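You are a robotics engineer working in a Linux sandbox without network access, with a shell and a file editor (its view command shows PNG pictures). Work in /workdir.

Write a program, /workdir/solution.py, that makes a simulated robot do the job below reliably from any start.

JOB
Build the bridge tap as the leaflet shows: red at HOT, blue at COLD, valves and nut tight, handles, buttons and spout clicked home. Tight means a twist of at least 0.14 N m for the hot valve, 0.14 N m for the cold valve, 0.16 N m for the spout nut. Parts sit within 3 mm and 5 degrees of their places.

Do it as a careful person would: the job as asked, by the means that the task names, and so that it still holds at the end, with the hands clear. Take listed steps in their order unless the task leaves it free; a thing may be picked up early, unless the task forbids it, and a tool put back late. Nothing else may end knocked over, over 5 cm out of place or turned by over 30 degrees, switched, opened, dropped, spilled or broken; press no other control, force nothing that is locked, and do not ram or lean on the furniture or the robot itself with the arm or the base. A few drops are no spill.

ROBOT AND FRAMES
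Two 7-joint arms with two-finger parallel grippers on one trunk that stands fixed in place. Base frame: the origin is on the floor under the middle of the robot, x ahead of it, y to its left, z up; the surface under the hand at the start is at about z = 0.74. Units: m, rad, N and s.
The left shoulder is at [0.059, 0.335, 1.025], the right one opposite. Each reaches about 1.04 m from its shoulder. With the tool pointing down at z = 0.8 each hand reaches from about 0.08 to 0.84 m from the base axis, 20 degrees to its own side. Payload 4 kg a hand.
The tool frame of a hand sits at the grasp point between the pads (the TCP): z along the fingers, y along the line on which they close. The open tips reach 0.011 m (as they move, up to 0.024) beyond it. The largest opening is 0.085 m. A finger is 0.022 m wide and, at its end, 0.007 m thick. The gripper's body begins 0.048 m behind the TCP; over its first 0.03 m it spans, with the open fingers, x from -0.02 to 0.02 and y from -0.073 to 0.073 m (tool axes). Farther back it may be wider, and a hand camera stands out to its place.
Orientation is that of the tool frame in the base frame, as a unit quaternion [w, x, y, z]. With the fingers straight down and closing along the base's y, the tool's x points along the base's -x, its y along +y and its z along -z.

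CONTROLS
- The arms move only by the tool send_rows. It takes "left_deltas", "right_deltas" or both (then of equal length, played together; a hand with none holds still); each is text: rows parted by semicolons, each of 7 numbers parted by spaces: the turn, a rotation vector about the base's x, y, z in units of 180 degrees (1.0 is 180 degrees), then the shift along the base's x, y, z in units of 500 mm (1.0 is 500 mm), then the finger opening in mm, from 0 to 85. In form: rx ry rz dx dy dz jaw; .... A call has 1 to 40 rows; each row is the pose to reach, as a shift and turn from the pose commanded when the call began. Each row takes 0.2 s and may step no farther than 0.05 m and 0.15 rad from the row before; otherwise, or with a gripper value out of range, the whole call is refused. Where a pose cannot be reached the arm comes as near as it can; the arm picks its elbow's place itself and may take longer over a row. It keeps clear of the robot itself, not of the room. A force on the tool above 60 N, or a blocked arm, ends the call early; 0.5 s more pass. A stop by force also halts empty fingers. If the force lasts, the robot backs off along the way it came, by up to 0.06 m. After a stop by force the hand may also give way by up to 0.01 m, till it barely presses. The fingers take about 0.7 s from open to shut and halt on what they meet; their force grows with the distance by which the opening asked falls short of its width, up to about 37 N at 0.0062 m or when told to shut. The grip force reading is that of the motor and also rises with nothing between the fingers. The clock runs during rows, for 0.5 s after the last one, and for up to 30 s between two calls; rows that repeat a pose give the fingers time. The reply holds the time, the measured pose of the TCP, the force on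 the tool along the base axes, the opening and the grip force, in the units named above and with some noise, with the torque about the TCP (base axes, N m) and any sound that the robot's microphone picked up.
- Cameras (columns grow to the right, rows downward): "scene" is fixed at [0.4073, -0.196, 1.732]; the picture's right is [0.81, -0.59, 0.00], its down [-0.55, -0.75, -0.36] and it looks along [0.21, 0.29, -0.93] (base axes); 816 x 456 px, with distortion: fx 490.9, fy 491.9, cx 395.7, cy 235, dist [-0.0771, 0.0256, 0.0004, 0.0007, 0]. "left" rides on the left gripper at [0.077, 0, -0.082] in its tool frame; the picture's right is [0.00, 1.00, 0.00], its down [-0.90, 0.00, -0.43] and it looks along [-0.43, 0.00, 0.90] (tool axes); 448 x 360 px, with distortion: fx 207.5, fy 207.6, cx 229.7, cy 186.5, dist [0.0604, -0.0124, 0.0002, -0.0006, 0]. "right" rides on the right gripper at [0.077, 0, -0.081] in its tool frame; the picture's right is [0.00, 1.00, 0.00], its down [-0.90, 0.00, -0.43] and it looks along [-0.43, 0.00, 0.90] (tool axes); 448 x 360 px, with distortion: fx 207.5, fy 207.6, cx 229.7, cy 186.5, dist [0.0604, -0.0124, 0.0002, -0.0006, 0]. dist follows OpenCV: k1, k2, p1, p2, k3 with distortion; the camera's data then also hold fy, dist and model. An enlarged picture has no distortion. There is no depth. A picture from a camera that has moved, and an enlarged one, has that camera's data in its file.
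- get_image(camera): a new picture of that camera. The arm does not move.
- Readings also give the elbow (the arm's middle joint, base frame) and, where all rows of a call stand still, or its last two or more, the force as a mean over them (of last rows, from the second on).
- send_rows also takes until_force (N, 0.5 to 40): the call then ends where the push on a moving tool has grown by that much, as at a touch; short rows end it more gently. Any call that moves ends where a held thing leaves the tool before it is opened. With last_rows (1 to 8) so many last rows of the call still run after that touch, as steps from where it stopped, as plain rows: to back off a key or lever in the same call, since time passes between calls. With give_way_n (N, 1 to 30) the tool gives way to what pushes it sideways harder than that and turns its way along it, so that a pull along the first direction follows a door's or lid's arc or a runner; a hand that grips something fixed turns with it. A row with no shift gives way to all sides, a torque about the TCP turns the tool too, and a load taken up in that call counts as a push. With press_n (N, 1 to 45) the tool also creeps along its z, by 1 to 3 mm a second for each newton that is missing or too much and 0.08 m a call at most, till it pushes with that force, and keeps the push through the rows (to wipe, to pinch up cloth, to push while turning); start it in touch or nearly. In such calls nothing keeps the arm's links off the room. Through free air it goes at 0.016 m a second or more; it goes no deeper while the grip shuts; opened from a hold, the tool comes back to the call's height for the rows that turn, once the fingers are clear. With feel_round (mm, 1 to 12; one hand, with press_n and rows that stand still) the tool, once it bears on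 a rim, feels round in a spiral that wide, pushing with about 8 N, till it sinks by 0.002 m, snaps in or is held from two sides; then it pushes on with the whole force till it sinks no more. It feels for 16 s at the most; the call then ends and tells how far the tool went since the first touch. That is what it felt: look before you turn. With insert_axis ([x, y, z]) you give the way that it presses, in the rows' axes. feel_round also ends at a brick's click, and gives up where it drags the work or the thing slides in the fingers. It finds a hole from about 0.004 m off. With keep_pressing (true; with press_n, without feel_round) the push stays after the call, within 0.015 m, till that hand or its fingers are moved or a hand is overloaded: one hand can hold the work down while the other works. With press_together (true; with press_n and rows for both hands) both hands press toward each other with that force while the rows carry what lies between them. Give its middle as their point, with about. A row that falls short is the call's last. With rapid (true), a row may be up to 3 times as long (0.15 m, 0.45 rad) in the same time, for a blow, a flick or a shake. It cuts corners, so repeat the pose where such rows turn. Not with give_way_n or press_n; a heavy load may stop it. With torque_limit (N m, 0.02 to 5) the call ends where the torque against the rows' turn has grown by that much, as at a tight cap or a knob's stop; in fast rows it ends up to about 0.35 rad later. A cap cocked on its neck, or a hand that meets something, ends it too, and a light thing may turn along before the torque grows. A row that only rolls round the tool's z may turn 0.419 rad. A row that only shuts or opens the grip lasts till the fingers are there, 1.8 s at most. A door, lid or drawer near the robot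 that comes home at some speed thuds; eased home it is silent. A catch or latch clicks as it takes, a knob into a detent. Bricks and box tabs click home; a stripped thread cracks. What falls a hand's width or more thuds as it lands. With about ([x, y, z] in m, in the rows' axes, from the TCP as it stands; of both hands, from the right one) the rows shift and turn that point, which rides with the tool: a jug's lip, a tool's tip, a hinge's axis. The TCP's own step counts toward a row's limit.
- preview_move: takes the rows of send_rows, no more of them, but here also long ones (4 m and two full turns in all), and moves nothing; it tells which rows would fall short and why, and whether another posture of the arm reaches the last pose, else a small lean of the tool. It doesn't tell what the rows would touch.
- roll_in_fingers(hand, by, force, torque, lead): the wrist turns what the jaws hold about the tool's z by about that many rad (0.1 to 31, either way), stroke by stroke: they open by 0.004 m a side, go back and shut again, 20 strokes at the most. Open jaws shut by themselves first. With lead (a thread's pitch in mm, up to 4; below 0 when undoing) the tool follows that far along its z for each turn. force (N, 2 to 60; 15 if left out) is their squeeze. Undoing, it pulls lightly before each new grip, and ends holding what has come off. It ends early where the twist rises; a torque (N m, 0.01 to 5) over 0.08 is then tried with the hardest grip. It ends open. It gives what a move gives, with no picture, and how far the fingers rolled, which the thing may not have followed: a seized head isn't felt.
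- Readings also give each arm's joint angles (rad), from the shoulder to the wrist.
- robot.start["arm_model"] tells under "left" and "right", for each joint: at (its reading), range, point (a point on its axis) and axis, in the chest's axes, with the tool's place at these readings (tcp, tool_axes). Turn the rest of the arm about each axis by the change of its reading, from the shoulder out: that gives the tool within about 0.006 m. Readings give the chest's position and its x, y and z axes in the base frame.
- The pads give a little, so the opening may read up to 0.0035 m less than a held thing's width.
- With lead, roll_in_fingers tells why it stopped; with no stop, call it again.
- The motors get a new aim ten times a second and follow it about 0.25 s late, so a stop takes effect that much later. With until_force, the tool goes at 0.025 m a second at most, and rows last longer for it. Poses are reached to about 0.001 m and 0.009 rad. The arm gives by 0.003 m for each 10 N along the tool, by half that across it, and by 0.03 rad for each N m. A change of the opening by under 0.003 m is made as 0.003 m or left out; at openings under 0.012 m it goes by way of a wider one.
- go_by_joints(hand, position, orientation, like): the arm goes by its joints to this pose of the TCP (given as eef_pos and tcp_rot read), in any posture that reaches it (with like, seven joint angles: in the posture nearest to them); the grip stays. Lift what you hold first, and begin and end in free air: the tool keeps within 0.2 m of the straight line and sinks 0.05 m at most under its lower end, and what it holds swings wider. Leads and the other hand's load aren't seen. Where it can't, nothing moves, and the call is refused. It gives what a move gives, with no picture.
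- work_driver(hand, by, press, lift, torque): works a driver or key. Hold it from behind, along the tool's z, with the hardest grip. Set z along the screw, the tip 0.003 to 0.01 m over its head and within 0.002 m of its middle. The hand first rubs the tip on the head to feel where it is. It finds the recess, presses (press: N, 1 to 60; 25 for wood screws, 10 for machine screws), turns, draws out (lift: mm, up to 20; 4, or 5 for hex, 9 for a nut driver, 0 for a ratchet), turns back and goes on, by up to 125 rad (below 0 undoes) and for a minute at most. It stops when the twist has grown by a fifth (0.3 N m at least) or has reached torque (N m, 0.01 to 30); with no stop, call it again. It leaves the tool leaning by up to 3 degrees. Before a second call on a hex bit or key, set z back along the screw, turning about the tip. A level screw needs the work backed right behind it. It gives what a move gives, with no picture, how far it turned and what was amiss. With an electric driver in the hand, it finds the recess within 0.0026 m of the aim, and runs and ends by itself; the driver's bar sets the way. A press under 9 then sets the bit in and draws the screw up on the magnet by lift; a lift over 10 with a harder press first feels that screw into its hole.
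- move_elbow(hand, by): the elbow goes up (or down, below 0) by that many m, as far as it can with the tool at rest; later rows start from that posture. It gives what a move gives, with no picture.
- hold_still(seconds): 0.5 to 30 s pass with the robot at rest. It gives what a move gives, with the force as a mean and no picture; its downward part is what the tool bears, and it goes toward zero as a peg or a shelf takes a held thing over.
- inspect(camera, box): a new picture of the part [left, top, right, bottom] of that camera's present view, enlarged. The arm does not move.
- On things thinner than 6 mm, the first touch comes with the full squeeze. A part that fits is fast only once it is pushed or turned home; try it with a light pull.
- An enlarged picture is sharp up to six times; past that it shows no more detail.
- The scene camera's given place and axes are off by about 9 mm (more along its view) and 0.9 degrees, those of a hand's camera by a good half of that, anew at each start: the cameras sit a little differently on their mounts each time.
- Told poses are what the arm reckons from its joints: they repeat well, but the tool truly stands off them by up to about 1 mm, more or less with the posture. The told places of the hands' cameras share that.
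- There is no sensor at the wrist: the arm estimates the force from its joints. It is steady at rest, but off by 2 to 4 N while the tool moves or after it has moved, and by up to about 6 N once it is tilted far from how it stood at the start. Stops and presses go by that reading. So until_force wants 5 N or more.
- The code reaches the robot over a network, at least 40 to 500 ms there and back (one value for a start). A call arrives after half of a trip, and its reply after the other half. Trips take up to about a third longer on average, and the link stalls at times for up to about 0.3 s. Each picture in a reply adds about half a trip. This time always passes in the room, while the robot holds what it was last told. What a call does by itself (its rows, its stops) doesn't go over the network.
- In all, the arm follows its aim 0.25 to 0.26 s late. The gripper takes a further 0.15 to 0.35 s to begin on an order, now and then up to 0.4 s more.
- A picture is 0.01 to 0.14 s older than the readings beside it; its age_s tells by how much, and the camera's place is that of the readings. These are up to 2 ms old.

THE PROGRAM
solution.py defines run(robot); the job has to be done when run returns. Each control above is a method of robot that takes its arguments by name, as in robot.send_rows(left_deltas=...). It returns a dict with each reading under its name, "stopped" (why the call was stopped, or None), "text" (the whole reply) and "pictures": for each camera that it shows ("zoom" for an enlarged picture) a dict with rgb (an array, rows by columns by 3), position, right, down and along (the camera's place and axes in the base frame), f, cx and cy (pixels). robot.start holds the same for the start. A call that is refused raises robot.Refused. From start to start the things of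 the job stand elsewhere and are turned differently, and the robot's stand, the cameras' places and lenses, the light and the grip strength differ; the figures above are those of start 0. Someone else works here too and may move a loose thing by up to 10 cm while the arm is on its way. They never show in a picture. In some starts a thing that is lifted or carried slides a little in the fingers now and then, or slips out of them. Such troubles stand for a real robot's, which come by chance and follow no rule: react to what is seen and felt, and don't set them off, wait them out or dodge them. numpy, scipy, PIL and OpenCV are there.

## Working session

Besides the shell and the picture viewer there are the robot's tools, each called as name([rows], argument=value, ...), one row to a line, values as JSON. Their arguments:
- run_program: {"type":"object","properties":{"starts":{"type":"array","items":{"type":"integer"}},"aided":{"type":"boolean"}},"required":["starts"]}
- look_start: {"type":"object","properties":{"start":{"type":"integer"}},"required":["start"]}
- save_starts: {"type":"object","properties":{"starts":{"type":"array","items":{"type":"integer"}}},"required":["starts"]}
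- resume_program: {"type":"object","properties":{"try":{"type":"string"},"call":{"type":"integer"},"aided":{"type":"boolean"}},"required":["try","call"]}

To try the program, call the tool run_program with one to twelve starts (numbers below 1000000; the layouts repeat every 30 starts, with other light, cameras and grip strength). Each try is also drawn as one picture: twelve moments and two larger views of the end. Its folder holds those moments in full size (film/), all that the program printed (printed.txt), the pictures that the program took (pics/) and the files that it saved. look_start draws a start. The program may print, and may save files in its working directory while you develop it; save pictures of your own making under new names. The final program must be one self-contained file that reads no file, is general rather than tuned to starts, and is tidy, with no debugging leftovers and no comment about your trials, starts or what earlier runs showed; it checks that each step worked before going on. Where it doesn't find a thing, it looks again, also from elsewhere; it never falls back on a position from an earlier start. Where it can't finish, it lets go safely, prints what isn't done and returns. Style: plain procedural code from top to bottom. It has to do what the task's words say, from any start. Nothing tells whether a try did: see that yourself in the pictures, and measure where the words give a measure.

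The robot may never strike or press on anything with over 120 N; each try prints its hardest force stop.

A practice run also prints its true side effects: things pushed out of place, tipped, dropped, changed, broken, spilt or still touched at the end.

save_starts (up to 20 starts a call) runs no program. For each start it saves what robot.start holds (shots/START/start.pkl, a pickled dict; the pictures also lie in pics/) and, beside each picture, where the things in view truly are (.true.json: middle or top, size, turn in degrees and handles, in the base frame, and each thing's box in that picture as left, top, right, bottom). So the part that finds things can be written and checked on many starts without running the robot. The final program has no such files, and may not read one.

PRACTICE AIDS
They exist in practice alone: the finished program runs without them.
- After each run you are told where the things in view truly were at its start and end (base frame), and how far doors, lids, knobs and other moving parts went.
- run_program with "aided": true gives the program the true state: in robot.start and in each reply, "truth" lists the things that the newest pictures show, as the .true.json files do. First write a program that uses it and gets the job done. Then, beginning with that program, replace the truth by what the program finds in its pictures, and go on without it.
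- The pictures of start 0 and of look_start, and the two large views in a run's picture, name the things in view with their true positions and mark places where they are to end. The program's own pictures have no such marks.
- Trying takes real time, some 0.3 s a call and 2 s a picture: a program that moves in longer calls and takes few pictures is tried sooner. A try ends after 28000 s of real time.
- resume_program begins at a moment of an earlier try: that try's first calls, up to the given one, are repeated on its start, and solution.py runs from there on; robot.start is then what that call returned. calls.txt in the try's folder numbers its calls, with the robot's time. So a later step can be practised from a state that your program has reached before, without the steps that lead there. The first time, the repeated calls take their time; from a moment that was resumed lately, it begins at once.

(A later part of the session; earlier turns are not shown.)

```bash
cd /workdir; cat dev/p2_motion.py dev/p3_tap.py dev/p4_plan.py
```

```text
# ---------------------------------------------------------------- moving and looking

HANDS = ("left", "right")
UPPER_ARM, FOREARM, WRIST = 0.42, 0.314, 0.3095
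FULL_STRETCH = 0.722
GIVE = 0.7 * MM
EASY_POSTURE = [-0.3, 0.5, -0.6, 1.4, 0.3, 1.4, -0.3]
STILL = np.zeros(3)
STATE = {}


def act(control, **arguments):
    reply = getattr(STATE["robot"], control)(**arguments)
    STATE["readings"].update(reply)
    STATE["clicked"] |= any(sound in str(reply.get("heard")) for sound in ("snap", "click"))
    return reply


def reading(hand, name):
    return np.array(STATE["readings"][f"{hand}_{name}"])


def tool_pose(hand):
    return frame(reading(hand, "eef_pos"), Rotation.from_quat(np.roll(reading(hand, "tcp_rot"), -1)).as_matrix())


def describe_hand(start, hand):
    """What the program keeps about an arm: its shoulder, its camera, and the pose and opening last asked of it."""
    model, picture = start["arm_model"][hand], start["pictures"][hand]
    chest = frame(start["chest position"], np.array(start["chest axes"]).T)
    tool = frame(start[hand + "_eef_pos"], orthonormal(chest[:3, :3] @ np.array(model["tool_axes"]).T))
    return {"shoulder": place(chest, model["point"][1]), "told mount": np.linalg.inv(tool) @ camera_pose(picture),
            "mount": np.zeros(6), "lens": picture, "aim": tool, "opening": 0.085}


def pointing(azimuth, lean=0.0):
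    """Tool axes: fingers down, camera toward the azimuth, tips leaning that way about the closing line."""
    return turn([0, 0, azimuth]) @ turn([0, -lean, 0]) @ np.diag([1.0, -1.0, -1.0])


def heading(pose):
    return bearing(pose[:3, 1]) + np.pi / 2


def outward(hand, point):
    return bearing(point - STATE[hand]["shoulder"])


def twist(hand, pose):
    """How far the wrist is turned from the middle of its range."""
    return wrap(heading(pose) - outward(hand, pose[:3, 3]))


def backed(pose, distance):
    return shifted(pose, -distance * pose[:3, 2])


def stretch(hand, pose):
    return np.linalg.norm(place(pose, [0, 0, -WRIST]) - STATE[hand]["shoulder"])


def wrist_bend(hand, pose):
    """The angle between the tool and the forearm, with the elbow up."""
    arm, span = place(pose, [0, 0, -WRIST]) - STATE[hand]["shoulder"], stretch(hand, pose)
    droop = np.arccos(np.clip((span ** 2 + FOREARM ** 2 - UPPER_ARM ** 2) / (2 * span * FOREARM), -1, 1))
    return np.arccos(np.clip(turn(droop * unit(np.cross(UP, arm))) @ unit(arm) @ pose[:3, 2], -1, 1))


def within_reach(hand, pose):
    """The pose, drawn toward the shoulder as far as the arm's length asks."""
    arm = place(pose, [0, 0, -WRIST]) - STATE[hand]["shoulder"]
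    span = np.sqrt(max(FULL_STRETCH ** 2 - arm[2] ** 2, 0.01))
    return shifted(pose, -unit(arm * [1, 1, 0]) * max(0, np.hypot(*arm[:2]) - span))


def nearest_hand(point):
    return min(HANDS, key=lambda hand: np.linalg.norm(point - STATE[hand]["shoulder"]) - 0.02 * (hand == STATE["busy"]))


def other_hand(hand):
    return HANDS[hand == "left"]


def inward(hand):
    """The sense of a turn from straight ahead toward the other hand's side."""
    return -np.sign(STATE[hand]["shoulder"][1])


def send(hand, rows, **options):
    """Send rows of (turn, shift, opening), each counted from the hand's aim, and keep track of that aim."""
    arm = STATE[hand]
    text = "; ".join(" ".join(f"{v:.6f}" for v in (*np.divide(spin, np.pi), *np.divide(shift, 0.5), opening / MM))
                     for spin, shift, opening in rows)
    reply = act("send_rows", **{hand + "_deltas": text}, **options)
    spin, shift, arm["opening"] = rows[-1]
    if "press_n" in options:
        arm["aim"] = shifted(tool_pose(hand), -GIVE * max(reading(hand, "force")[2], 0) * UP)
    elif reply["stopped"]:
        arm["aim"] = tool_pose(hand)
    else:
        arm["aim"] = frame(arm["aim"][:3, 3] + shift, turn(spin) @ arm["aim"][:3, :3])
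    return reply


def nudge(hand, shift=STILL, rows=1, opening=None, **options):
    opening = STATE[hand]["opening"] if opening is None else opening
    rows = max(rows, int(np.linalg.norm(shift) / 0.04) + 1)
    return send(hand, [(STILL, shift * k / rows, opening) for k in range(1, rows + 1)], **options)


def route(hand, start, waypoints, step):
    """Poses a row apart through the waypoints, turning the way that keeps the wrist off its limits."""
    poses = []
    for end in waypoints:
        spin = twist(hand, end) - twist(hand, start) + wrap(outward(hand, end[:3, 3]) - outward(hand, start[:3, 3]))
        tip = rotation_vector(turn(-spin * UP) @ end[:3, :3] @ start[:3, :3].T)
        shift = end[:3, 3] - start[:3, 3]
        count = int(np.ceil(max(np.linalg.norm(shift) / step, np.linalg.norm(spin * UP + tip) / 0.14) - 1e-6))
        poses += [frame(start[:3, 3] + t * shift, turn(t * spin * UP) @ turn(t * tip) @ start[:3, :3])
                  for t in np.arange(1, count + 1) / max(count, 1)]
        start = end
    return poses + [start]


def go(hand, *waypoints, opening=None, step=0.04):
    """Move through the waypoints in free air; tells whether the arm got there without being stopped."""
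    arm = STATE[hand]
    opening = arm["opening"] if opening is None else opening
    poses = route(hand, arm["aim"], waypoints, step)
    for begin in range(0, len(poses), 21):
        aim = arm["aim"]
        rows = [(rotation_vector(p[:3, :3] @ aim[:3, :3].T), p[:3, 3] - aim[:3, 3], opening) for p in poses[begin:begin + 21]]
        if send(hand, rows)["stopped"]:
            return False
    # Each landing scatters a little about the aim, so only a large miss is taken at its word.
    shift, spin = miss(hand, arm["aim"])
    trust = 1 if np.linalg.norm(shift) > 1.8 * MM or np.linalg.norm(spin) > 0.015 else 0.35
    arm["aim"] = frame(arm["aim"][:3, 3] + trust * shift, turn(trust * spin) @ arm["aim"][:3, :3])
    return True


def miss(hand, pose):
    """The shift and turn by which the tool stands off a pose."""
    now = tool_pose(hand)
    return now[:3, 3] - pose[:3, 3], rotation_vector(now[:3, :3] @ pose[:3, :3].T)


def go_exactly(hand, *waypoints, within=MM, **options):
    """Move slowly through the waypoints, and once or twice more to the last where the tool lands off it."""
    for _ in range(3):
        if not go(hand, *waypoints, step=0.02, **options):
            return False
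        waypoints = waypoints[-1:]
        error = np.linalg.norm(miss(hand, waypoints[0])[0])
        if error < within:
            break
    return error < 3 * MM


def press(hand, force, rows=5):
    """Push straight down with a force until the hand sinks no more or something clicks in."""
    for _ in range(5):
        before = reading(hand, "eef_pos")[2]
        reply = nudge(hand, rows=rows, press_n=force, insert_axis=[0, 0, -1])
        resting = before - reading(hand, "eef_pos")[2] < 0.4 * MM or reading(hand, "force")[2] > 0.8 * force
        if resting or reply["stopped"] or STATE["clicked"]:
            return
        rows = 5


def unload(hand):
    """Take back the push that a press has left in the arm."""
    depth = miss(hand, STATE[hand]["aim"])[0][2]
    if depth > MM:
        nudge(hand, depth * UP, rows=2)


def look(hand, point, radius):
    """An enlarged view of what lies within a radius of a point."""
    lens, told_mount = STATE[hand]["lens"], STATE[hand]["told mount"]
    q = local(tool_pose(hand) @ told_mount, point)
    ray, size = q[:2] / q[2], np.array(lens["rgb"].shape[1::-1])
    middle = [lens["cx"], lens["cy"]] + lens["f"] * ray * (1 + lens["dist"][0] * min(ray @ ray, 2))
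    half = size * np.clip(lens["f"] * radius / q[2] / size[1], 1 / 12, 1 / 2)
    middle = np.clip(middle, half, size - half)
    box = [int(round(v)) for v in (*(middle - half), *(middle + half))]
    picture = act("inspect", camera=hand, box=box)["pictures"]["zoom"]
    tool = frame(reading(hand, "eef_pos"), camera_pose(picture)[:3, :3] @ told_mount[:3, :3].T)
    return make_view(picture, tool @ told_mount, STATE[hand]["mount"], (tool, float(reading(hand, "grip_width"))))


def viewpoint(hand, point, distance, aside=0.0, lean=0.0, above=0.2):
    """A tool pose from which the camera sees a point at a distance, a little above its picture's middle."""
    axes, mount = pointing(outward(hand, point) + aside, lean), STATE[hand]["told mount"]
    return within_reach(hand, frame(point - axes @ place(mount, distance * unit(np.array([0, -above, 1]))), axes))


def rest_pose(hand):
    return frame(STATE[hand]["shoulder"] * [1, 1.25, 1] + [0.42, 0, -0.02], pointing(0, 0.3))


def unwind(hand):
    """Bring an arm to its rest by its joints, in the posture that leaves them the most room."""
    pose = rest_pose(hand)
    quaternion = np.roll(Rotation.from_matrix(pose[:3, :3]).as_quat(), 1)
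    try:
        act("go_by_joints", hand=hand, position=pose[:3, 3].tolist(), orientation=quaternion.tolist(), like=EASY_POSTURE)
        STATE[hand]["aim"] = tool_pose(hand)
    except STATE["robot"].Refused:
        go(hand, pose)


def park(hand):
    if np.linalg.norm(miss(hand, rest_pose(hand))[0]) > 0.03:
        travel(hand, rest_pose(hand), opening=0.085, step=0.048)


def use(hand):
    """Make room for one hand, and put its wrist the right way round; gives that hand."""
    STATE["busy"] = hand
    park(other_hand(hand))
    roll, bend = reading(hand, "joint angles")[4:6]
    if abs(roll) > 1.4 or bend < 0.1:
        park(hand)
        unwind(hand)
    return hand


# ---------------------------------------------------------------- the tap's body and the cameras' mounts

# The tap's axes: the origin lies under the boss, y runs along the bridge, and x points away from the labels.
SPAN = 75 * MM
BOSS_TOP = (0, 0, 83 * MM)
TABLE = 0.74
BODY = SHAPES["boss"] + moved(SHAPES["column"], frame((0, SPAN, 0))) + moved(SHAPES["column"], frame((0, -SPAN, 0)))
BODY_SKIN = np.vstack([skin(BODY + [rod(10.5, (0, -54, 48), (0, 54, 48)), rod(21, (0, 0, 36), (0, 0, 60)),
                                    rod(25, (0, 75, 12), (0, 75, 16)), rod(25, (0, -75, 12), (0, -75, 16))]),
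                       np.mgrid[-65:66:10, -120:121:10, 12:13].reshape(3, -1).T * MM])
LABEL = np.mgrid[-57:-38:3, -18:19:3, 12:13].reshape(3, -1).T * MM


def adjust(matches, mount, tap, height_spread):
    """The camera mount and body pose that best explain the edges matched in several views."""
    def body(x):
        return frame(tap[:3, 3] + x[6:9], turn(x[9] * UP) @ tap[:3, :3])

    def misfit(x):
        errors = [x[:3] / 0.007, x[3:6] / 0.008, [x[8] / height_spread]]
        for view, points, uv, across in matches:
            remount(view, x[:6])
            errors.append(((project(view, place(body(x), points)) - uv) * across).sum(1) * 3 / np.sqrt(len(uv)))
        return np.concatenate(errors)

    x = least_squares(misfit, np.r_[mount, np.zeros(4)], x_scale=MM).x
    return x[:6], body(x)


def measure_body(hand):
    """Look at the bare body from around; gives the matched edges, the camera's mount and the body's pose."""
    tap, mount, views = STATE["tap"], STATE[hand]["mount"], []
    top = place(tap, BOSS_TOP)
    sense = np.sign(twist(hand, tool_pose(hand))) or 1
    for aside, lean, distance, above in ((1.5, 0, 0.21, 0.3), (0.7, 0.2, 0.28, 0.1), (-0.1, 0.6, 0.21, 0.1),
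                                         (-1.5, 0, 0.21, 0.3), (-0.4, 0.05, 0.2, 0.2)):
        go(hand, viewpoint(hand, top, distance, sense * aside, lean, above))
        views.append(look(hand, top, 0.09))
    for reach, heights in ((0.035, np.arange(-0.024, 0.025, 0.004)), (0.004, [0]), (0.002, [0])):
        matches = []
        for view in views:
            remount(view, mount)
            pose = best_of(view, BODY, [shifted(tap, height * UP) for height in heights], reach)[1]
            quality, _, match = fit([view], BODY, pose, FREE)
            matches += match if quality > 0.4 else []
        if len(matches) < 4:
            return None
        mount, tap = adjust(matches, mount, tap, 0.05)
    return matches, mount, tap


def calibrate():
    """Find how both hand cameras really sit, with the body as the gauge."""
    results = {}
    for hand in sorted(HANDS, key=lambda hand: hand != STATE["busy"]):
        use(hand)
        results[hand] = measure_body(hand)
        if not results[hand]:
            return False
        _, STATE[hand]["mount"], STATE["tap"] = results[hand]
    height = np.mean([tap[2, 3] for _, _, tap in results.values()])
    for hand, (matches, mount, tap) in results.items():
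        STATE[hand]["mount"], STATE["tap"] = adjust(matches, mount, shifted(tap, (height - tap[2, 3]) * UP), 1e-5)
    return True


def read_labels(view, pose):
    """Turn the tap's axes to its labels and note which column is HOT; tells whether the labels show."""
    colours = {(angle, y): redness(view, place(spun(pose, [angle])[0], LABEL + [0, y, 0]))
               for angle in (0, np.pi) for y in (SPAN, -SPAN)}
    angle, y = max(colours, key=colours.get)
    STATE["tap"] = spun(pose, [angle])[0]
    STATE["sites"] = {"red": (0, y, 0), "blue": (0, -y, 0), None: (0, 0, 0)}
    return colours[angle, y] - colours[angle, -y] > 0.18


# ---------------------------------------------------------------- the parts, and room for the hands

def in_metres(**sizes):
    return {name: np.multiply(size, MM) for name, size in sizes.items()}


# width: between the pads. Above a part's own foot: floor, the lowest that the fingers may go; hem, the highest
# that they may go from below; sunk, the top of its holder. Its foot above the body's: stored; entry, where it
# first meets the tap; led, below which it has found its way in; rest, where it comes to lie; seat, where it is home.
KINDS = {
    "valve": in_metres(width=(20, 29), floor=24, hem=34, sunk=20, stored=2, entry=62, led=52, rest=49, seat=42),
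    "shroud": in_metres(width=(37, 43), floor=5, hem=18, sunk=0, stored=0, entry=102, led=65, rest=62, seat=62),
    "ring": in_metres(width=(38, 44), floor=1.8, hem=6.2, sunk=0, stored=0, entry=83, led=69, rest=66, seat=66),
    "nut": in_metres(width=(37, 43), floor=4, hem=13, sunk=0, stored=0, entry=83, led=81.3, rest=79.5, seat=74),
    "handle": in_metres(width=(20, 26), floor=17.5, hem=6, sunk=0, stored=0, entry=102, led=92.5, rest=89.5, seat=88),
    "button": in_metres(width=(18, 24), floor=7.8, hem=13.5, sunk=6, stored=16, entry=114, led=111.8, rest=109.5, seat=108),
    "spout": in_metres(width=(14, 21), floor=38, hem=80, sunk=30, stored=0, entry=90, led=70, rest=62, seat=60),
}
LEAFLET = [("valve", "red"), ("valve", "blue"), ("shroud", "blue"), ("shroud", "red"), ("ring", None), ("nut", None),
           ("handle", "blue"), ("handle", "red"), ("button", "blue"), ("button", "red"), ("spout", None)]
COLOURED = ("valve", "handle", "button")
SYMMETRY = {"handle": np.pi / 2, "spout": 2 * np.pi}
# The gripper's body, its neck, its camera and the wrist, in the tool's axes.
HAND_BOXES = [np.array([[-0.02, -0.073, -0.078], [0.02, 0.073, -0.048]]),
              np.array([[-0.042, -0.045, -0.16], [0.042, 0.045, -0.078]]),
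              np.array([[0.04, -0.03, -0.125], [0.105, 0.03, -0.066]]),
              np.array([[-0.055, -0.055, -0.36], [0.055, 0.055, -0.16]])]
LEANS = np.r_[0:0.3:0.06, 0.3:1.6:0.1]
HEADROOM = 0.035
AZIMUTHS = np.arange(24) * np.pi / 12


def on_tap(part, height):
    """The pose of a part at its site; the spout reaches out over the labels."""
    foot = STATE["sites"][part["side"]] + KINDS[part["kind"]][height] * UP
    return STATE["tap"] @ frame(foot, turn(np.pi * (part["kind"] == "spout") * UP))


def built_at(side):
    """The shape and pose of what stands at one of the tap's three sites so far, the topmost part first."""
    site, shape = STATE["tap"] @ frame(STATE["sites"][side]), SHAPES["column" if side else "boss"]
    for part in STATE["parts"]:
        if part["fitted"] and part["side"] == side:
            shape = moved(SHAPES[part["kind"]], np.linalg.inv(site) @ on_tap(part, "seat")) + shape
    return shape, site


def built_tap():
    """The shape of the tap as it is so far, in its own axes, the middle site first."""
    sites = [built_at(side) for side in (None, "red", "blue")]
    return [solid for shape, site in sites for solid in moved(shape, np.linalg.inv(STATE["tap"]) @ site)]


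def holder(kind, pose):
    """The wood round a part that stands in a holder."""
    sunk, stored = KINDS[kind]["sunk"], KINDS[kind]["stored"]
    inside = sunk and pose[2, 2] > 0.99 and abs(pose[2, 3] - STATE["tap"][2, 3] - stored) < 0.005
    return [([rod(24, (0, 0, -stored / MM), (0, 0, sunk / MM))], pose)] if inside else []


def obstacles(but=None):
    """Points on all that stands on the board; a lost part is taken to be where it was last."""
    clouds = [place(STATE["tap"], BODY_SKIN)] + STATE["fixtures"]
    for part in STATE["parts"]:
        pose = on_tap(part, "seat") if part["fitted"] else part["last"] if part["pose"] is None else part["pose"]
        if pose is not None and part is not but:
            clouds.append(place(pose, SKINS[part["kind"]]))
    return np.vstack(clouds)


def hand_boxes(opening):
    return np.array(finger_boxes(opening) + HAND_BOXES)


def lowest(pose, boxes):
    return (place(pose, boxes.mean(1))[:, 2] - (boxes[:, 1] - boxes[:, 0]) / 2 @ np.abs(pose[2, :3])).min()


def gap(pose, boxes, points):
    """The smallest distance between the points and boxes that ride with the tool."""
    q = local(pose, points)
    q = q[np.all((q > boxes.min((0, 1)) - 0.02) & (q < boxes.max((0, 1)) + 0.02), axis=1), None]
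    return np.linalg.norm(np.maximum(np.maximum(boxes[:, 0] - q, q - boxes[:, 1]), 0), axis=-1).min(initial=0.02)


def travel(hand, pose, opening=None, step=0.04, load=None):
    """Go up, across above whatever stands on the way, and down to a pose."""
    start, points = STATE[hand]["aim"], obstacles(load)
    boxes = np.vstack([hand_boxes(width) for width in {float(reading(hand, "grip_width")), opening or 0.0}])
    if load:
        cloud = place(load["held"], SKINS[load["kind"]])
        boxes = np.vstack([boxes, [[cloud.min(0), cloud.max(0)]]])
    for height in min(start[2, 3], pose[2, 3]) + np.arange(0, 0.25, 0.012):
        ends = [within_reach(hand, shifted(p, (height - p[2, 3]) * UP)) if p[2, 3] < height else p for p in (start, pose)]
        if all(gap(p, boxes, points) > 0.013 and lowest(p, boxes) > STATE["tap"][2, 3] + HEADROOM
               for p in ends[:1] + route(hand, ends[0], ends[1:], 0.02)):
            break
    return go(hand, *ends, pose, opening=opening, step=step)


def come_over(hand, point, distance, **how):
    """Bring a hand's camera to see a point from a distance, or from farther where the hand needs room."""
    points = obstacles()
    for extra in np.arange(0, 0.15, 0.02):
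        pose = viewpoint(hand, point, distance + extra, **how)
        if gap(pose, hand_boxes(0.085), points) > 0.015:
            break
    travel(hand, pose, opening=0.085)


def views_from(hand, point, distance, radius, *ways):
    """Views of a point, each from as far round toward the hand's own side and as far aslant as a way says."""
    views = []
    for aside, lean in ways:
        come_over(hand, point, distance, aside=aside * inward(hand), lean=lean)
        views.append(look(hand, point, radius))
    return views


def open_width(kind):
    return KINDS[kind]["width"][1] + 0.012


def grip_frame(kind, azimuth, lean=0.0, slide=0.0, roll=0.0):
    """The tool's pose for holding a part, in the part's axes.

    The fingers' lowest edge is at the part's floor, but for a slide along their tips. A roll of half a turn puts
    the camera on the other side.
    """
    axes = pointing(azimuth, lean)
    ahead = np.interp(lean, [0, 0.6, np.pi / 2], [-0.011, -0.002, 0.005])
    edge = turn(azimuth * UP) @ [ahead, 0, KINDS[kind]["floor"]]
    position = edge + (0.011 - slide) * axes[:, 0] - fingertip(KINDS[kind]["width"].mean()) * axes[:, 2]
    return frame(position, axes @ turn(roll * UP))


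def standoff(kind, grip):
    """How far the tool has to back away from a grip for the fingers to be well clear of the part."""
    q = local(grip, SKINS[kind])
    return 0.042 - q[(np.abs(q[:, 0]) < 0.02) & (np.abs(q[:, 1]) < 0.04), 2].min()


def strain(hand, pose):
    """How awkward a pose is for an arm, with room to lift from it; infinite where it is out of reach."""
    turned_by, span = abs(twist(hand, pose)), stretch(hand, shifted(pose, 0.03 * UP))
    if not 0.33 < span < FULL_STRETCH or turned_by > 2.7 or wrist_bend(hand, pose) > 1.9:
        return np.inf
    return 0.1 * turned_by + (2 - 2 * abs(pose[2, 2])) * turned_by ** 2 * 0.2 + 2 * max(span - 0.68, 0) + max(turned_by - 2.1, 0)


def crowding(kind, pose, points, ground):
    """How close the open hand comes to anything at a pose; infinite where it would touch."""
    boxes = hand_boxes(open_width(kind))
    bottom = lowest(pose, boxes)
    if bottom < ground + MM or lowest(pose, boxes[2:3]) < ground + 0.008 or lowest(pose, boxes[5:]) < ground + 0.008:
        return np.inf
    points = points[points[:, 2] > bottom]
    room = min(gap(pose, boxes[:6], points), gap(pose, boxes[6:], points) / 4)
    return np.inf if room < 1.5 * MM else 200 * max(0.005 - room, 0)


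def best_delivery(hand, part, grip, points):
    """The least cost, and the turn of the part about its axis, with which the hand can set it in."""
    kind, rest = part["kind"], on_tap(part, "rest")
    spins = np.arange(0, 6, SYMMETRY[kind]) if kind in SYMMETRY else AZIMUTHS
    drop = (KINDS[kind]["entry"] - KINDS[kind]["rest"] - 0.018) * UP
    best = np.inf, 0.0
    for cost, spin in sorted((strain(hand, shifted(pose @ grip, drop)), spin) for spin, pose in zip(spins, spun(rest, spins))):
        if cost < best[0]:
            best = min(best, (cost + crowding(kind, spun(rest, [spin])[0] @ grip, points, STATE["tap"][2, 3]), spin))
    return best


def grasp_options(part, flip, liking):
    """The cost, hand and grip of each way to take a part, from its top or, flipped, from its foot; cheapest first."""
    options = []
    for azimuth, lean, slide, roll in itertools.product(AZIMUTHS, LEANS, (0, 0.004, 0.008), (0, np.pi)):
        grip = flip @ grip_frame(part["kind"], azimuth, lean, slide, roll)
        grasp = part["pose"] @ grip
        if abs(grasp[2, 1]) < 0.4 and (lean > 0.3 or slide == roll == 0):
            slant = liking * max(lean, np.arccos(np.clip(-grasp[2, 2], -1, 1)))
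            failures = sum(np.abs(grasp - missed).max() < 0.3 for missed in part["missed"])
            cost = slant + 5 * abs(grasp[2, 1]) + 100 * slide + 0.2 * roll + 1.5 * failures
            options += [(cost + strain(hand, grasp), hand, grip) for hand in HANDS]
    return sorted(options, key=first)


def plan_grasp(part, deliver=True):
    """The hand and the grip that best take a part, or None: to bring it to its place, or else to lay it better."""
    kind, pose, others = part["kind"], part["pose"], obstacles(part)
    own = place(pose, SKINS[kind])
    points, ground = np.vstack([others, own]), min(own[:, 2].min(), STATE["tap"][2, 3])
    if deliver or not upturned(pose):
        options = grasp_options(part, np.eye(4), 3)
    else:
        options = grasp_options(part, frame((KINDS[kind]["floor"] + KINDS[kind]["hem"]) * UP, turn([np.pi, 0, 0])), -3)
    best = np.inf, None
    for cost, hand, grip in options:
        if cost < best[0]:
            cost += crowding(kind, pose @ grip, points, ground)
        if cost < best[0]:
            best = min(best, (cost + (deliver and best_delivery(hand, part, grip, others)[0]), (hand, grip)), key=first)
    return best[1]


def upturned(pose):
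    return pose[2, 2] < -0.4


def free_spots(points):
    """The roomiest spots of the board, among those half way between the places where things stood."""
    spots = [(a + b) / 2 for a, b in itertools.combinations(STATE["homes"], 2)]
    return sorted(spots, key=lambda spot: -np.linalg.norm(points[:, :2] - spot[:2], axis=1).min())[:12]


def plan_release(hand, part):
    """The tool's pose for laying the held part on a free spot: as it lay or, if that was upturned, on its side."""
    kind, points, ground = part["kind"], obstacles(part), STATE["tap"][2, 3]
    boxes, cloud = hand_boxes(open_width(kind)), place(part["held"], SKINS[kind])
    wanted = np.pi / 2 if upturned(part["pose"]) else np.arccos(np.clip(part["pose"][2, 2], -1, 1))
    options = []
    for azimuth, lean in itertools.product(AZIMUTHS, np.arange(-0.9, 1.5, 0.05)):
        pose = frame(axes=pointing(azimuth, lean))
        bottom = place(pose, cloud)[:, 2].min()
        clear = min(bottom, lowest(pose, boxes), lowest(pose, boxes[2:3]) - 0.007, lowest(pose, boxes[5:]) - 0.007)
        tilt = np.arccos(np.clip((pose @ part["held"])[2, 2], -1, 1))
        pose = shifted(pose, (ground + 0.002 - clear) * UP - place(pose, cloud.mean(0)) * [1, 1, 0])
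        options.append((6 * abs(tilt - wanted) + 100 * (bottom - clear), pose))
    best, spots = (np.inf, None), free_spots(points)
    for (cost, pose), (rank, spot) in itertools.product(sorted(options, key=first), enumerate(spots)):
        pose = shifted(pose, spot * [1, 1, 0])
        if cost < best[0]:
            cost += 0.03 * rank + strain(hand, pose)
        if cost < best[0] and gap(pose, np.array([[cloud.min(0), cloud.max(0)]]), points) > 0.005:
            best = min(best, (cost + crowding(kind, pose, points, ground), pose), key=first)
    return best[1]
```

```bash
cd /workdir; cat dev/p5_survey.py dev/p6_steps.py
```

```text
# ---------------------------------------------------------------- finding things

# Where the hands look, in turn, until all is found: the middles of patches of the table within their reach.
PATCHES = [(0.69, 0.18), (0.69, -0.18), (0.56, -0.3), (0.56, 0.3), (0.55, 0), (0.78, 0), (0.72, 0.36), (0.72, -0.36)]


def overlook(point):
    """Bring the nearer hand high over a point; gives the hand and four views of the patch round it."""
    hand = use(nearest_hand(point))
    distance = np.linalg.norm((point - STATE[hand]["shoulder"])[:2])
    come_over(hand, point, 0.33, lean=np.interp(distance, [0.45, 0.8], [0.25, 0.65]), above=0.1)
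    return hand, [look(hand, point + [x, y, 0], 0.125) for x in (-0.085, 0.085) for y in (-0.1, 0.1)]


def hints(views, shape, rests, count):
    """The likeliest poses of a shape in several views, with their scores."""
    found = [best_of(view, shape, [pose], 0.004) for view in views for _, pose in scan(view, shape, rests)[:count]]
    return sorted(found, key=first, reverse=True)


def find_tap(level, heights):
    """Find the body by its middle, its turn by its columns, and its sides by its labels."""
    shape = built_tap()
    for x, y in [(0.66, 0)] + PATCHES:
        hand, views = overlook(np.array([x, y, level + 0.05]))
        for _, pose in hints(views, built_at(None)[0], [frame((0, 0, level))], 2)[:4]:
            view = look(hand, place(pose, BOSS_TOP), 0.13)
            poses = [p for height in heights for p in spun(shifted(pose, height * UP), np.arange(0, np.pi, 0.035))]
            quality, pose = measure([view], shape, poses, 0.02, effort=fit)
            if quality > GOOD_FIT and read_labels(view, frame(pose[:3, 3], turn(bearing(pose[:3, 0]) * UP))):
                return True
    return False


def colour_of(view, kind, pose):
    if kind in COLOURED:
        return "red" if redness(view, place(pose, circle(0.008, middle_of(SHAPES[kind])[2], 24))) > 0.05 else "blue"
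    return None


def suits(part, kind, colour):
    return part["kind"] == kind and (kind not in COLOURED or part["side"] == colour)


def stored_pose(kind):
    return frame((0, 0, STATE["tap"][2, 3] + KINDS[kind]["stored"]))


def identify(view, point):
    """The quality, kind and pose of the upright part that best explains what a view shows at a point."""
    results = []
    for kind, rest in ((kind, stored_pose(kind)) for kind in KINDS):
        shape = SHAPES[kind][:2]
        middle = place(rest, middle_of(shape))
        pose = shifted(rest, on_plane(view, project(view, point), middle[2]) - middle)
        quality, pose = measure([view], shape, [pose], 0.016, holder(kind, pose), fit)
        results.append((quality, kind, pose))
    return max(results, key=first)


def find_turn(kind, pose, others=()):
    """Go and look at a cross or a spout whose axis is known; gives the quality and its whole pose."""
    reach = np.linalg.norm(SKINS[kind][:, :2], axis=1).max()
    centre = place(pose, SKINS[kind].mean(0) * UP)
    views = views_from(use(nearest_hand(centre)), centre, 0.13 + 1.6 * reach, 1.1 * reach + 0.012, (0, 0.2 + 5 * reach))
    return measure(views, SHAPES[kind], spun(pose, np.arange(0, SYMMETRY[kind], 0.04)), 0.01, others)


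def survey(point):
    """Note every part still unaccounted for that stands upright in a patch."""
    hand, views = overlook(point)
    wanted = [part for part in STATE["parts"] if part["pose"] is None]
    found = [(score, place(pose, middle_of(SHAPES[kind]))) for kind in {part["kind"] for part in wanted}
             for score, pose in hints(views, SHAPES[kind][:2], [stored_pose(kind)], 3)]
    examined = [place(part["pose"], middle_of(SHAPES[part["kind"]])) for part in STATE["parts"] if part["pose"] is not None]
    sightings = []
    for score, middle in sorted(found, key=first, reverse=True):
        beside_tap = np.any(np.abs(local(STATE["tap"], middle)[:2]) > (0.06, 0.125))
        if score > 0.36 and beside_tap and all(np.linalg.norm((middle - other)[:2]) > 0.024 for other in examined):
            examined.append(middle)
            view = look(hand, middle, 0.04)
            quality, kind, pose = identify(view, middle)
            sightings.append((quality, kind, colour_of(view, kind, pose), pose))
    for quality, kind, colour, pose in sorted(sightings, key=first, reverse=True):
        takers = [part for part in wanted if part["pose"] is None and suits(part, kind, colour)]
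        taken = any(part["pose"] is not None and np.linalg.norm(part["pose"][:2, 3] - pose[:2, 3]) < 0.02 for part in STATE["parts"])
        if quality > GOOD_FIT and takers and not taken:
            takers[0]["pose"] = pose
            STATE["homes"].append(pose[:3, 3])
            STATE["fixtures"] += [place(at, skin(wood)) for wood, at in holder(kind, pose)]
    for part in wanted:
        if part["pose"] is not None and part["kind"] in SYMMETRY:
            quality, pose = find_turn(part["kind"], part["pose"], holder(part["kind"], part["pose"]))
            part["pose"] = pose if quality > 0.4 else None


def find_parts():
    for x, y in PATCHES:
        if any(part["pose"] is None for part in STATE["parts"]):
            survey(np.array([x, y, STATE["tap"][2, 3] + 0.02]))


# ---------------------------------------------------------------- finding what has been moved or has fallen

def scene_view():
    """The fixed camera's picture, without distortion, with both arms at rest."""
    for hand in HANDS:
        park(hand)
        unwind(hand)
    picture = act("inspect", camera="scene", box=[0, 0, *STATE["scene size"]])["pictures"]["zoom"]
    return make_view(picture, STATE["scene error"] @ camera_pose(picture), np.zeros(6), (tool_pose("left"), 0.085))


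def calibrate_scene():
    """Find how the fixed camera really sits, by the body and the parts where the hands have seen them."""
    view, things = scene_view(), [(BODY, STATE["tap"])]
    things += [(SHAPES[part["kind"]][:2], part["pose"]) for part in STATE["parts"] if part["pose"] is not None]
    shape = [solid for solids, pose in things for solid in moved(solids, pose)]
    quality, pose = fit_hard([view], shape, best_of(view, shape, [frame()], 0.07)[1], [0.02] * 6)
    if quality > 0.3:
        STATE["scene error"] = np.linalg.inv(pose)


def changes(before, view, size):
    """The points of the table where two of the fixed camera's views differ by a thing of some size."""
    height = STATE["tap"][2, 3] + 0.012
    blur = 0.4 * size * view["f"] / (view["camera"][2, 3] - height)
    change = np.linalg.norm(cv2.GaussianBlur(view["image"] - before["image"], (0, 0), 1), axis=-1)
    change = cv2.GaussianBlur(np.clip(change - 3 * np.median(change), 0, 1.5), (0, 0), blur)
    peaks = np.argwhere((change == cv2.dilate(change, np.ones((7, 7)))) & (change > 0.1))
    points = [on_plane(view, pixel[::-1], height) for pixel in peaks]
    return [point for point in points if 0.3 < point[0] < 0.95 and abs(point[1]) < 0.5]


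def ways_to_lie(kind):
    """Turns of a part that sample all the ways in which it may come to lie."""
    if kind == "spout":
        return [turn(a * UP) @ turn([side, 0, 0]) for side in (-1.57, -1.2, 0, 1.2, 1.57) for a in np.arange(0, 6.28, 0.1)]
    spins = np.arange(0, SYMMETRY[kind], 0.27) if kind in SYMMETRY else [0]
    return [turn(a * UP) @ turn([0, tilt, 0]) @ turn(spin * UP) for tilt in np.linspace(0, np.pi, 13) for spin in spins
            for a in np.linspace(0, 2 * np.pi, int(1 + 26 * np.sin(tilt)), endpoint=False)]


def centre_of(kind, pose):
    return place(pose, CENTRES[kind])


def likely_poses(views, kind, point, reach):
    """The poses, in any way of lying and at any height that there is near a point, that best explain some views."""
    shape, points, ground = SHAPES[kind], obstacles(), STATE["tap"][2, 3]
    near = points[np.linalg.norm((points - point)[:, :2], axis=1) < reach + 0.01, 2] - ground
    step = min(SIZES[kind] / 22, 2.5 * MM)
    coarse = [shrunk(view, min(local(view["camera"], point)[2] / view["f"] / step, 1)) for view in views]
    shifts = np.moveaxis(np.mgrid[-reach:reach:step, -reach:reach:step, -0.015:0.016:1.5 * step], 0, -1)
    shifts = shifts.reshape(len(shifts), -1, 3)
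    found = []
    for level in ground + np.arange(0.002, min(near.max(initial=0), 0.11) + 0.015, 0.03):
        centre = np.append(point[:2], level + CENTRES[kind][2])
        pixels = np.array([project(view, centre + shifts) - project(view, centre) for view in coarse])
        for axes in ways_to_lie(kind):
            foot = np.append((point - axes @ CENTRES[kind])[:2], level - (SKINS[kind] @ axes[2]).min())
            found.append(search_together(coarse, shape, frame(foot, axes), shifts, pixels))
    found.sort(key=first, reverse=True)
    upright = [pose for _, pose in found if pose[2, 2] > 0.95]
    return upright[:6] + [pose for _, pose in found if pose[2, 2] <= 0.95][:40]


def accounted_for(kind, pose):
    """Whether the body or another part is known to be where this one seems to be."""
    if kind == "spout":
        return False
    shapes = [built_at(side) for side in STATE["sites"]]
    shapes += [(SHAPES[part["kind"]], part["pose"]) for part in STATE["parts"] if part["pose"] is not None]
    marks = [place(pose, middle_of(SHAPES[kind])), pose[:3, 3]]
    if any(np.linalg.norm((place(at, middle_of(shape)) - mark) * [1, 1, 0.7]) < 0.004 for shape, at in shapes for mark in marks):
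        return True
    probes = local(pose, place(STATE["tap"], BODY_SKIN))[:, None] + 0.0015 * np.vstack([np.eye(3), -np.eye(3)])
    return sum(within(solid, local(solid["frame"], probes)).all(1).sum() for solid in SHAPES[kind]) > 3


def may_be(part, view, pose):
    """Whether a thing at a pose can be this part."""
    kind = part["kind"]
    shows_top = unit(view["camera"][:3, 3] - pose[:3, 3]) @ pose[:3, 2] > 0.7
    return not accounted_for(kind, pose) and (not shows_top or suits(part, kind, colour_of(view, kind, pose)))


def best_pose(views, part, poses):
    """The quality and pose that come of fitting a part to some views from several poses."""
    kind, tap = part["kind"], [(built_tap(), STATE["tap"])]
    for scale, keep, effort in ((0.5, 8, fit), (1, 2, fit), (1, 1, fit_hard)):
        copies = [shrunk(view, scale) for view in views]
        found = [effort(copies, SHAPES[kind], pose, LOOSE, tap + holder(kind, pose))[:2] for pose in poses]
        found = sorted((f for f in found if may_be(part, views[-1], f[1])), key=first, reverse=True)[:keep]
        poses = [pose for _, pose in found]
    return found[0] if found else (0, None)


def locate(part, point):
    """Look for a part that lies near a point in any way; gives its pose or None."""
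    kind, size = part["kind"], SIZES[part["kind"]]
    poses = [pose for pose in (part["last"], on_tap(part, "rest"))
             if pose is not None and np.linalg.norm((centre_of(kind, pose) - point)[:2]) < size]
    for reach in (0.03 + 0.4 * size, 0.01 + 0.4 * size):
        views = views_from(use(nearest_hand(point)), point, 0.19 + size, size + reach + 0.005, (0.4, 0.8), (0, 0.1))
        quality, pose = best_pose(views, part, poses + likely_poses(views, kind, point, reach))
        if not 0.38 < quality < SURE_FIT:
            break
        point, poses = centre_of(kind, pose), [pose]
    if quality < 0.58:
        return None
    same_both_ways = kind == "ring" and pose[2, 2] < 0
    return turned(pose, np.pi * pose[:3, 0], centre_of(kind, pose)) if same_both_ways else pose


def places_to_look(part):
    """Where a missing part may be: where the table has just changed, where it was last, and all over the table."""
    last = STATE["tap"][:3, 3] if part["last"] is None else centre_of(part["kind"], part["last"])
    view, ranked = scene_view(), [(0.5, last)]
    for age, before in ((0, STATE["scenes"][-1]), (0.6, STATE["scenes"][0])):
        for point in changes(before, view, SIZES[part["kind"]]):
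            emptied = any(np.linalg.norm((point - home)[:2]) < 0.014 for home in STATE["homes"])
            built_on = age > 0 and np.all(np.abs(local(STATE["tap"], point)[:2]) < (0.05, 0.12))
            ranked.append((age + np.linalg.norm((point - last)[:2]) + (emptied or built_on), point))
    seen = []
    for _, point in sorted(ranked, key=first)[:16]:
        if all(np.linalg.norm((point - other)[:2]) > 0.015 for other in seen):
            seen.append(point)
            yield point
    for x, y in [last[:2]] + PATCHES:
        survey(np.array([x, y, STATE["tap"][2, 3] + 0.02]))
        if part["pose"] is not None:
            yield centre_of(part["kind"], part["pose"])


def find_again(part):
    for point in places_to_look(part):
        if part["pose"] is None:
            part["pose"] = locate(part, point)
        if part["pose"] is not None:
            return True
    return False


# ---------------------------------------------------------------- taking and setting in

PUSHES = (15, 25, 35, 45)
SIDE_VIEWS = ((0.45, 0.8), (1.2, 1.25))


def holding(hand, kind):
    low, high = KINDS[kind]["width"]
    return low < reading(hand, "grip_width") < high


def empty(hand):
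    return reading(hand, "grip_width") < 0.003


def small_turns(kind, reach):
    return np.arange(-reach, reach + 0.01, 0.04) if kind in SYMMETRY else [0]


def middle_seen(kind):
    """The point of a part to look at from the fingers."""
    return np.array([0, 0, KINDS[kind]["floor"] + 0.004])


def close_look(hand, part):
    """Measure a loose part from near by; tells whether it is there."""
    kind, pose = part["kind"], part["pose"]
    view = look(hand, place(pose, middle_seen(kind)), max(0.045, 0.9 * SIZES[kind]))
    quality, pose = measure([view], SHAPES[kind], spun(pose, small_turns(kind, 0.16)), 0.015, holder(kind, pose))
    if quality > GOOD_FIT:
        part["pose"] = pose
    return quality > GOOD_FIT


def lose(part, pose):
    """Note that a part has to be looked for, starting at a pose."""
    part.update(pose=None, last=pose)


def fallen(part, pose):
    """Where a part that falls from a pose comes down."""
    points, foot = obstacles(part), pose[:3, 3]
    under = points[(np.linalg.norm((points - foot)[:, :2], axis=1) < 0.012) & (points[:, 2] < foot[2]), 2]
    return shifted(pose, (under.max(initial=STATE["tap"][2, 3]) - foot[2]) * UP)


def close_on(hand, part, grip):
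    """From its standoff, bring the open hand round a part and shut it; tells whether it holds the part."""
    pose, away = part["pose"] @ grip, standoff(part["kind"], grip)
    if go_exactly(hand, backed(pose, away - 0.012), pose):
        nudge(hand, opening=0)
    part["held"] = np.linalg.inv(tool_pose(hand)) @ part["pose"]
    part["held"][1, 3] = 0
    if holding(hand, part["kind"]) and STATE[hand]["opening"] == 0:
        return True
    part["missed"].append(pose)
    let_go(hand, part)
    return False


def approach(hand, part, grip):
    use(hand)
    travel(hand, within_reach(hand, backed(part["pose"] @ grip, standoff(part["kind"], grip))), open_width(part["kind"]))


def held_views(hand, part):
    """Views of a held part: by the hand's own camera or, as the spout's arch blocks that, by the other hand's."""
    kind, tool = part["kind"], tool_pose(hand)
    if kind != "spout":
        return [look(hand, place(tool @ part["held"], middle_seen(kind)), max(0.036, 0.7 * SIZES[kind]))]
    views = views_from(other_hand(hand), place(tool @ part["held"], [0.04, 0, 0.06]), 0.25, 0.125, *SIDE_VIEWS)
    park(other_hand(hand))
    return [dict(view, fingers=(tool, float(reading(hand, "grip_width")))) for view in views]


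def sight_held(hand, part, views):
    """Measure how the part sits in the fingers; tells whether it is still there."""
    kind, shape, tool = part["kind"], SHAPES[part["kind"]], views[0]["fingers"][0]
    expected, best = tool @ part["held"], (0, None)
    # A part may have slid between the pads, and turned about the line on which they close.
    for tips, reach, spread in (([0], 0.005, 0.002), (np.arange(-0.5, 0.51, 0.1), 0.015, 0.005)):
        poses = [turned(pose, tip * tool[:3, 1], place(pose, middle_seen(kind)))
                 for tip in tips for pose in spun(expected, small_turns(kind, 0.12))]
        for pose in best_of(views[-1], shape, poses, reach, level=False)[1], expected:
            if best[0] < SURE_FIT:
                best = max(best, fit_hard(views, shape, pose, [spread] * 3 + [0.1] * 3, prior=expected), key=first)
    if best[0] > GOOD_FIT:
        part["held"] = np.linalg.inv(tool) @ best[1]
    return best[0] > GOOD_FIT and holding(hand, kind)


def sight_site(hand, part, views):
    """Measure where the part's site stands, as some views show it past the held part; tells whether it shows."""
    shape, pose = built_at(part["side"])
    others = [(SHAPES[part["kind"]], tool_pose(hand) @ part["held"])]
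    start = best_of(views[-1], shape, [pose], 0.012, others=others)[1]
    quality, found, _ = fit(views, shape, start, LEVEL if len(views) == 1 else FREE, others)
    if quality > 0.4:
        STATE["tap"] = shifted(STATE["tap"], (place(found, middle_of(shape)) - place(pose, middle_of(shape))) * [1, 1, 0])
    return quality > 0.4


def hover_pose(part, spin, height):
    return spun(shifted(on_tap(part, "entry"), height * UP), [spin])[0] @ np.linalg.inv(part["held"])


def foot_height(hand, part):
    return (tool_pose(hand) @ part["held"])[2, 3] - STATE["tap"][2, 3]


def line_up(hand, part):
    """Carry the held part to just above its site, measuring both on the way."""
    spin = best_delivery(hand, part, np.linalg.inv(part["held"]), obstacles(part))[1]
    near, (shape, site) = hover_pose(part, spin, 0.025), built_at(part["side"])
    if part["kind"] == "spout":
        travel(hand, hover_pose(part, spin, 0.018), step=0.035, load=part)
        views = holding(hand, "spout") and held_views(hand, part)
        seen = views and sight_held(hand, part, views) and sight_site(hand, part, views)
    else:
        travel(hand, within_reach(hand, shifted(near, turn(heading(near) * UP) @ [-0.045, 0, 0])), step=0.035, load=part)
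        seen = (holding(hand, part["kind"]) and sight_held(hand, part, held_views(hand, part))
                and sight_site(hand, part, [look(hand, place(site, middle_of(shape)), 0.04)])
                and go(hand, hover_pose(part, spin, 0.012), hover_pose(part, spin, 0.008), step=0.025)
                and sight_held(hand, part, held_views(hand, part)))
    return seen and go_exactly(hand, hover_pose(part, spin, 0.003), within=0.7 * MM)


def set_in(hand, part):
    """Lower the held part into its site, feeling round for the way if need be; tells whether it found that."""
    sizes = KINDS[part["kind"]]
    rows = int(6 + (sizes["entry"] - sizes["rest"]) / 0.003)
    press(hand, 8, rows)
    if foot_height(hand, part) > sizes["led"]:
        nudge(hand, rows=5, press_n=10, insert_axis=[0, 0, -1], feel_round=3)
        press(hand, 8, rows)
    return foot_height(hand, part) < sizes["led"]


def push(hand):
    """Push down harder and harder, until something clicks."""
    for force in PUSHES:
        if not STATE["clicked"]:
            press(hand, force)
    for _ in range(2):
        if not STATE["clicked"] and 35 < reading(hand, "force")[2] < 50:
            nudge(hand, -0.003 * UP, rows=4)


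def let_go(hand, part):
    """Open the fingers and draw them back along the tool's axis."""
    unload(hand)
    nudge(hand, opening=open_width(part["kind"]))
    go(hand, backed(STATE[hand]["aim"], standoff(part["kind"], np.linalg.inv(part["held"]))), step=0.025)


def put_down(hand, part, pose):
    """Lower the held part, with the tool going to a pose or as near to it as it bears, and let go of it."""
    height = KINDS[part["kind"]]["sunk"] + 0.012
    travel(hand, within_reach(hand, shifted(pose, height * UP)), step=0.03, load=part)
    if not empty(hand):
        nudge(hand, pose[:3, 3] - STATE[hand]["aim"][:3, 3], rows=int(height / 0.004), until_force=8)
    lose(part, fallen(part, tool_pose(hand) @ part["held"]))
    let_go(hand, part)


def sight_placed(part, height):
    """Look at a part on the tap; tells whether it stands upright at its site at that height, and notes its pose."""
    kind, expected, views = part["kind"], on_tap(part, height), []
    centre, size = centre_of(kind, expected), SIZES[kind]
    hand = use(nearest_hand(centre))
    for ways in ([SIDE_VIEWS, [(0.8, 1.0)]] if kind == "spout" else [[(0, 0.05 + 3 * size)], [(0.5, 0.6)]]):
        views += views_from(hand, centre, 0.14 + 1.15 * size, size + 0.018, *ways)
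        quality, pose = measure(views, SHAPES[kind], spun(expected, small_turns(kind, 0.4)), 0.008, [built_at(part["side"])])
        if quality > GOOD_FIT and abs(pose[2, 3] - expected[2, 3]) < max(0.003, size / 20) and pose[2, 2] > np.cos(0.07):
            part["pose"] = pose
            STATE["tap"] = shifted(STATE["tap"], (pose[:3, 3] - expected[:3, 3]) * [1, 1, 0])
            return True
    lose(part, expected)
    return False


def take(part, hand, grip):
    """Pick a part up; where that fails, it is left to be looked for again."""
    approach(hand, part, grip)
    if close_look(hand, part) and close_on(hand, part, grip):
        return True
    lose(part, part["pose"])
    return False


def lift(hand, part):
    unload(hand)
    go(hand, shifted(STATE[hand]["aim"], (KINDS[part["kind"]]["sunk"] + 0.01) * UP), step=0.015)


def lay_better(part):
    """Move a part that can't be brought from where and how it lies to a free spot, turning it over if need be."""
    plan = plan_grasp(part, deliver=False)
    if plan is None:
        lose(part, part["pose"])
    elif take(part, *plan):
        hand, grip = plan
        lift(hand, part)
        pose = plan_release(hand, part)
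        put_down(hand, part, part["pose"] @ grip if pose is None else pose)


def bring(part):
    """Take a part and set it in at its site. Where that fails, it is left to be looked for again."""
    plan = plan_grasp(part)
    if plan is None:
        return lay_better(part)
    if not take(part, *plan):
        return
    hand = plan[0]
    for _ in range(3):
        lift(hand, part)
        if holding(hand, part["kind"]) and line_up(hand, part) and set_in(hand, part):
            if part["kind"] == "spout":
                push(hand)
            let_go(hand, part)
            part["pose"] = on_tap(part, "rest")
            return STATE["clicked"] or sight_placed(part, "rest")
        if empty(hand):
            return lose(part, fallen(part, tool_pose(hand) @ part["held"]))
    part["missed"].append(part["pose"] @ plan[1])
    put_down(hand, part, part["pose"] @ np.linalg.inv(part["held"]))
    find_tap(STATE["tap"][2, 3], [0])
```

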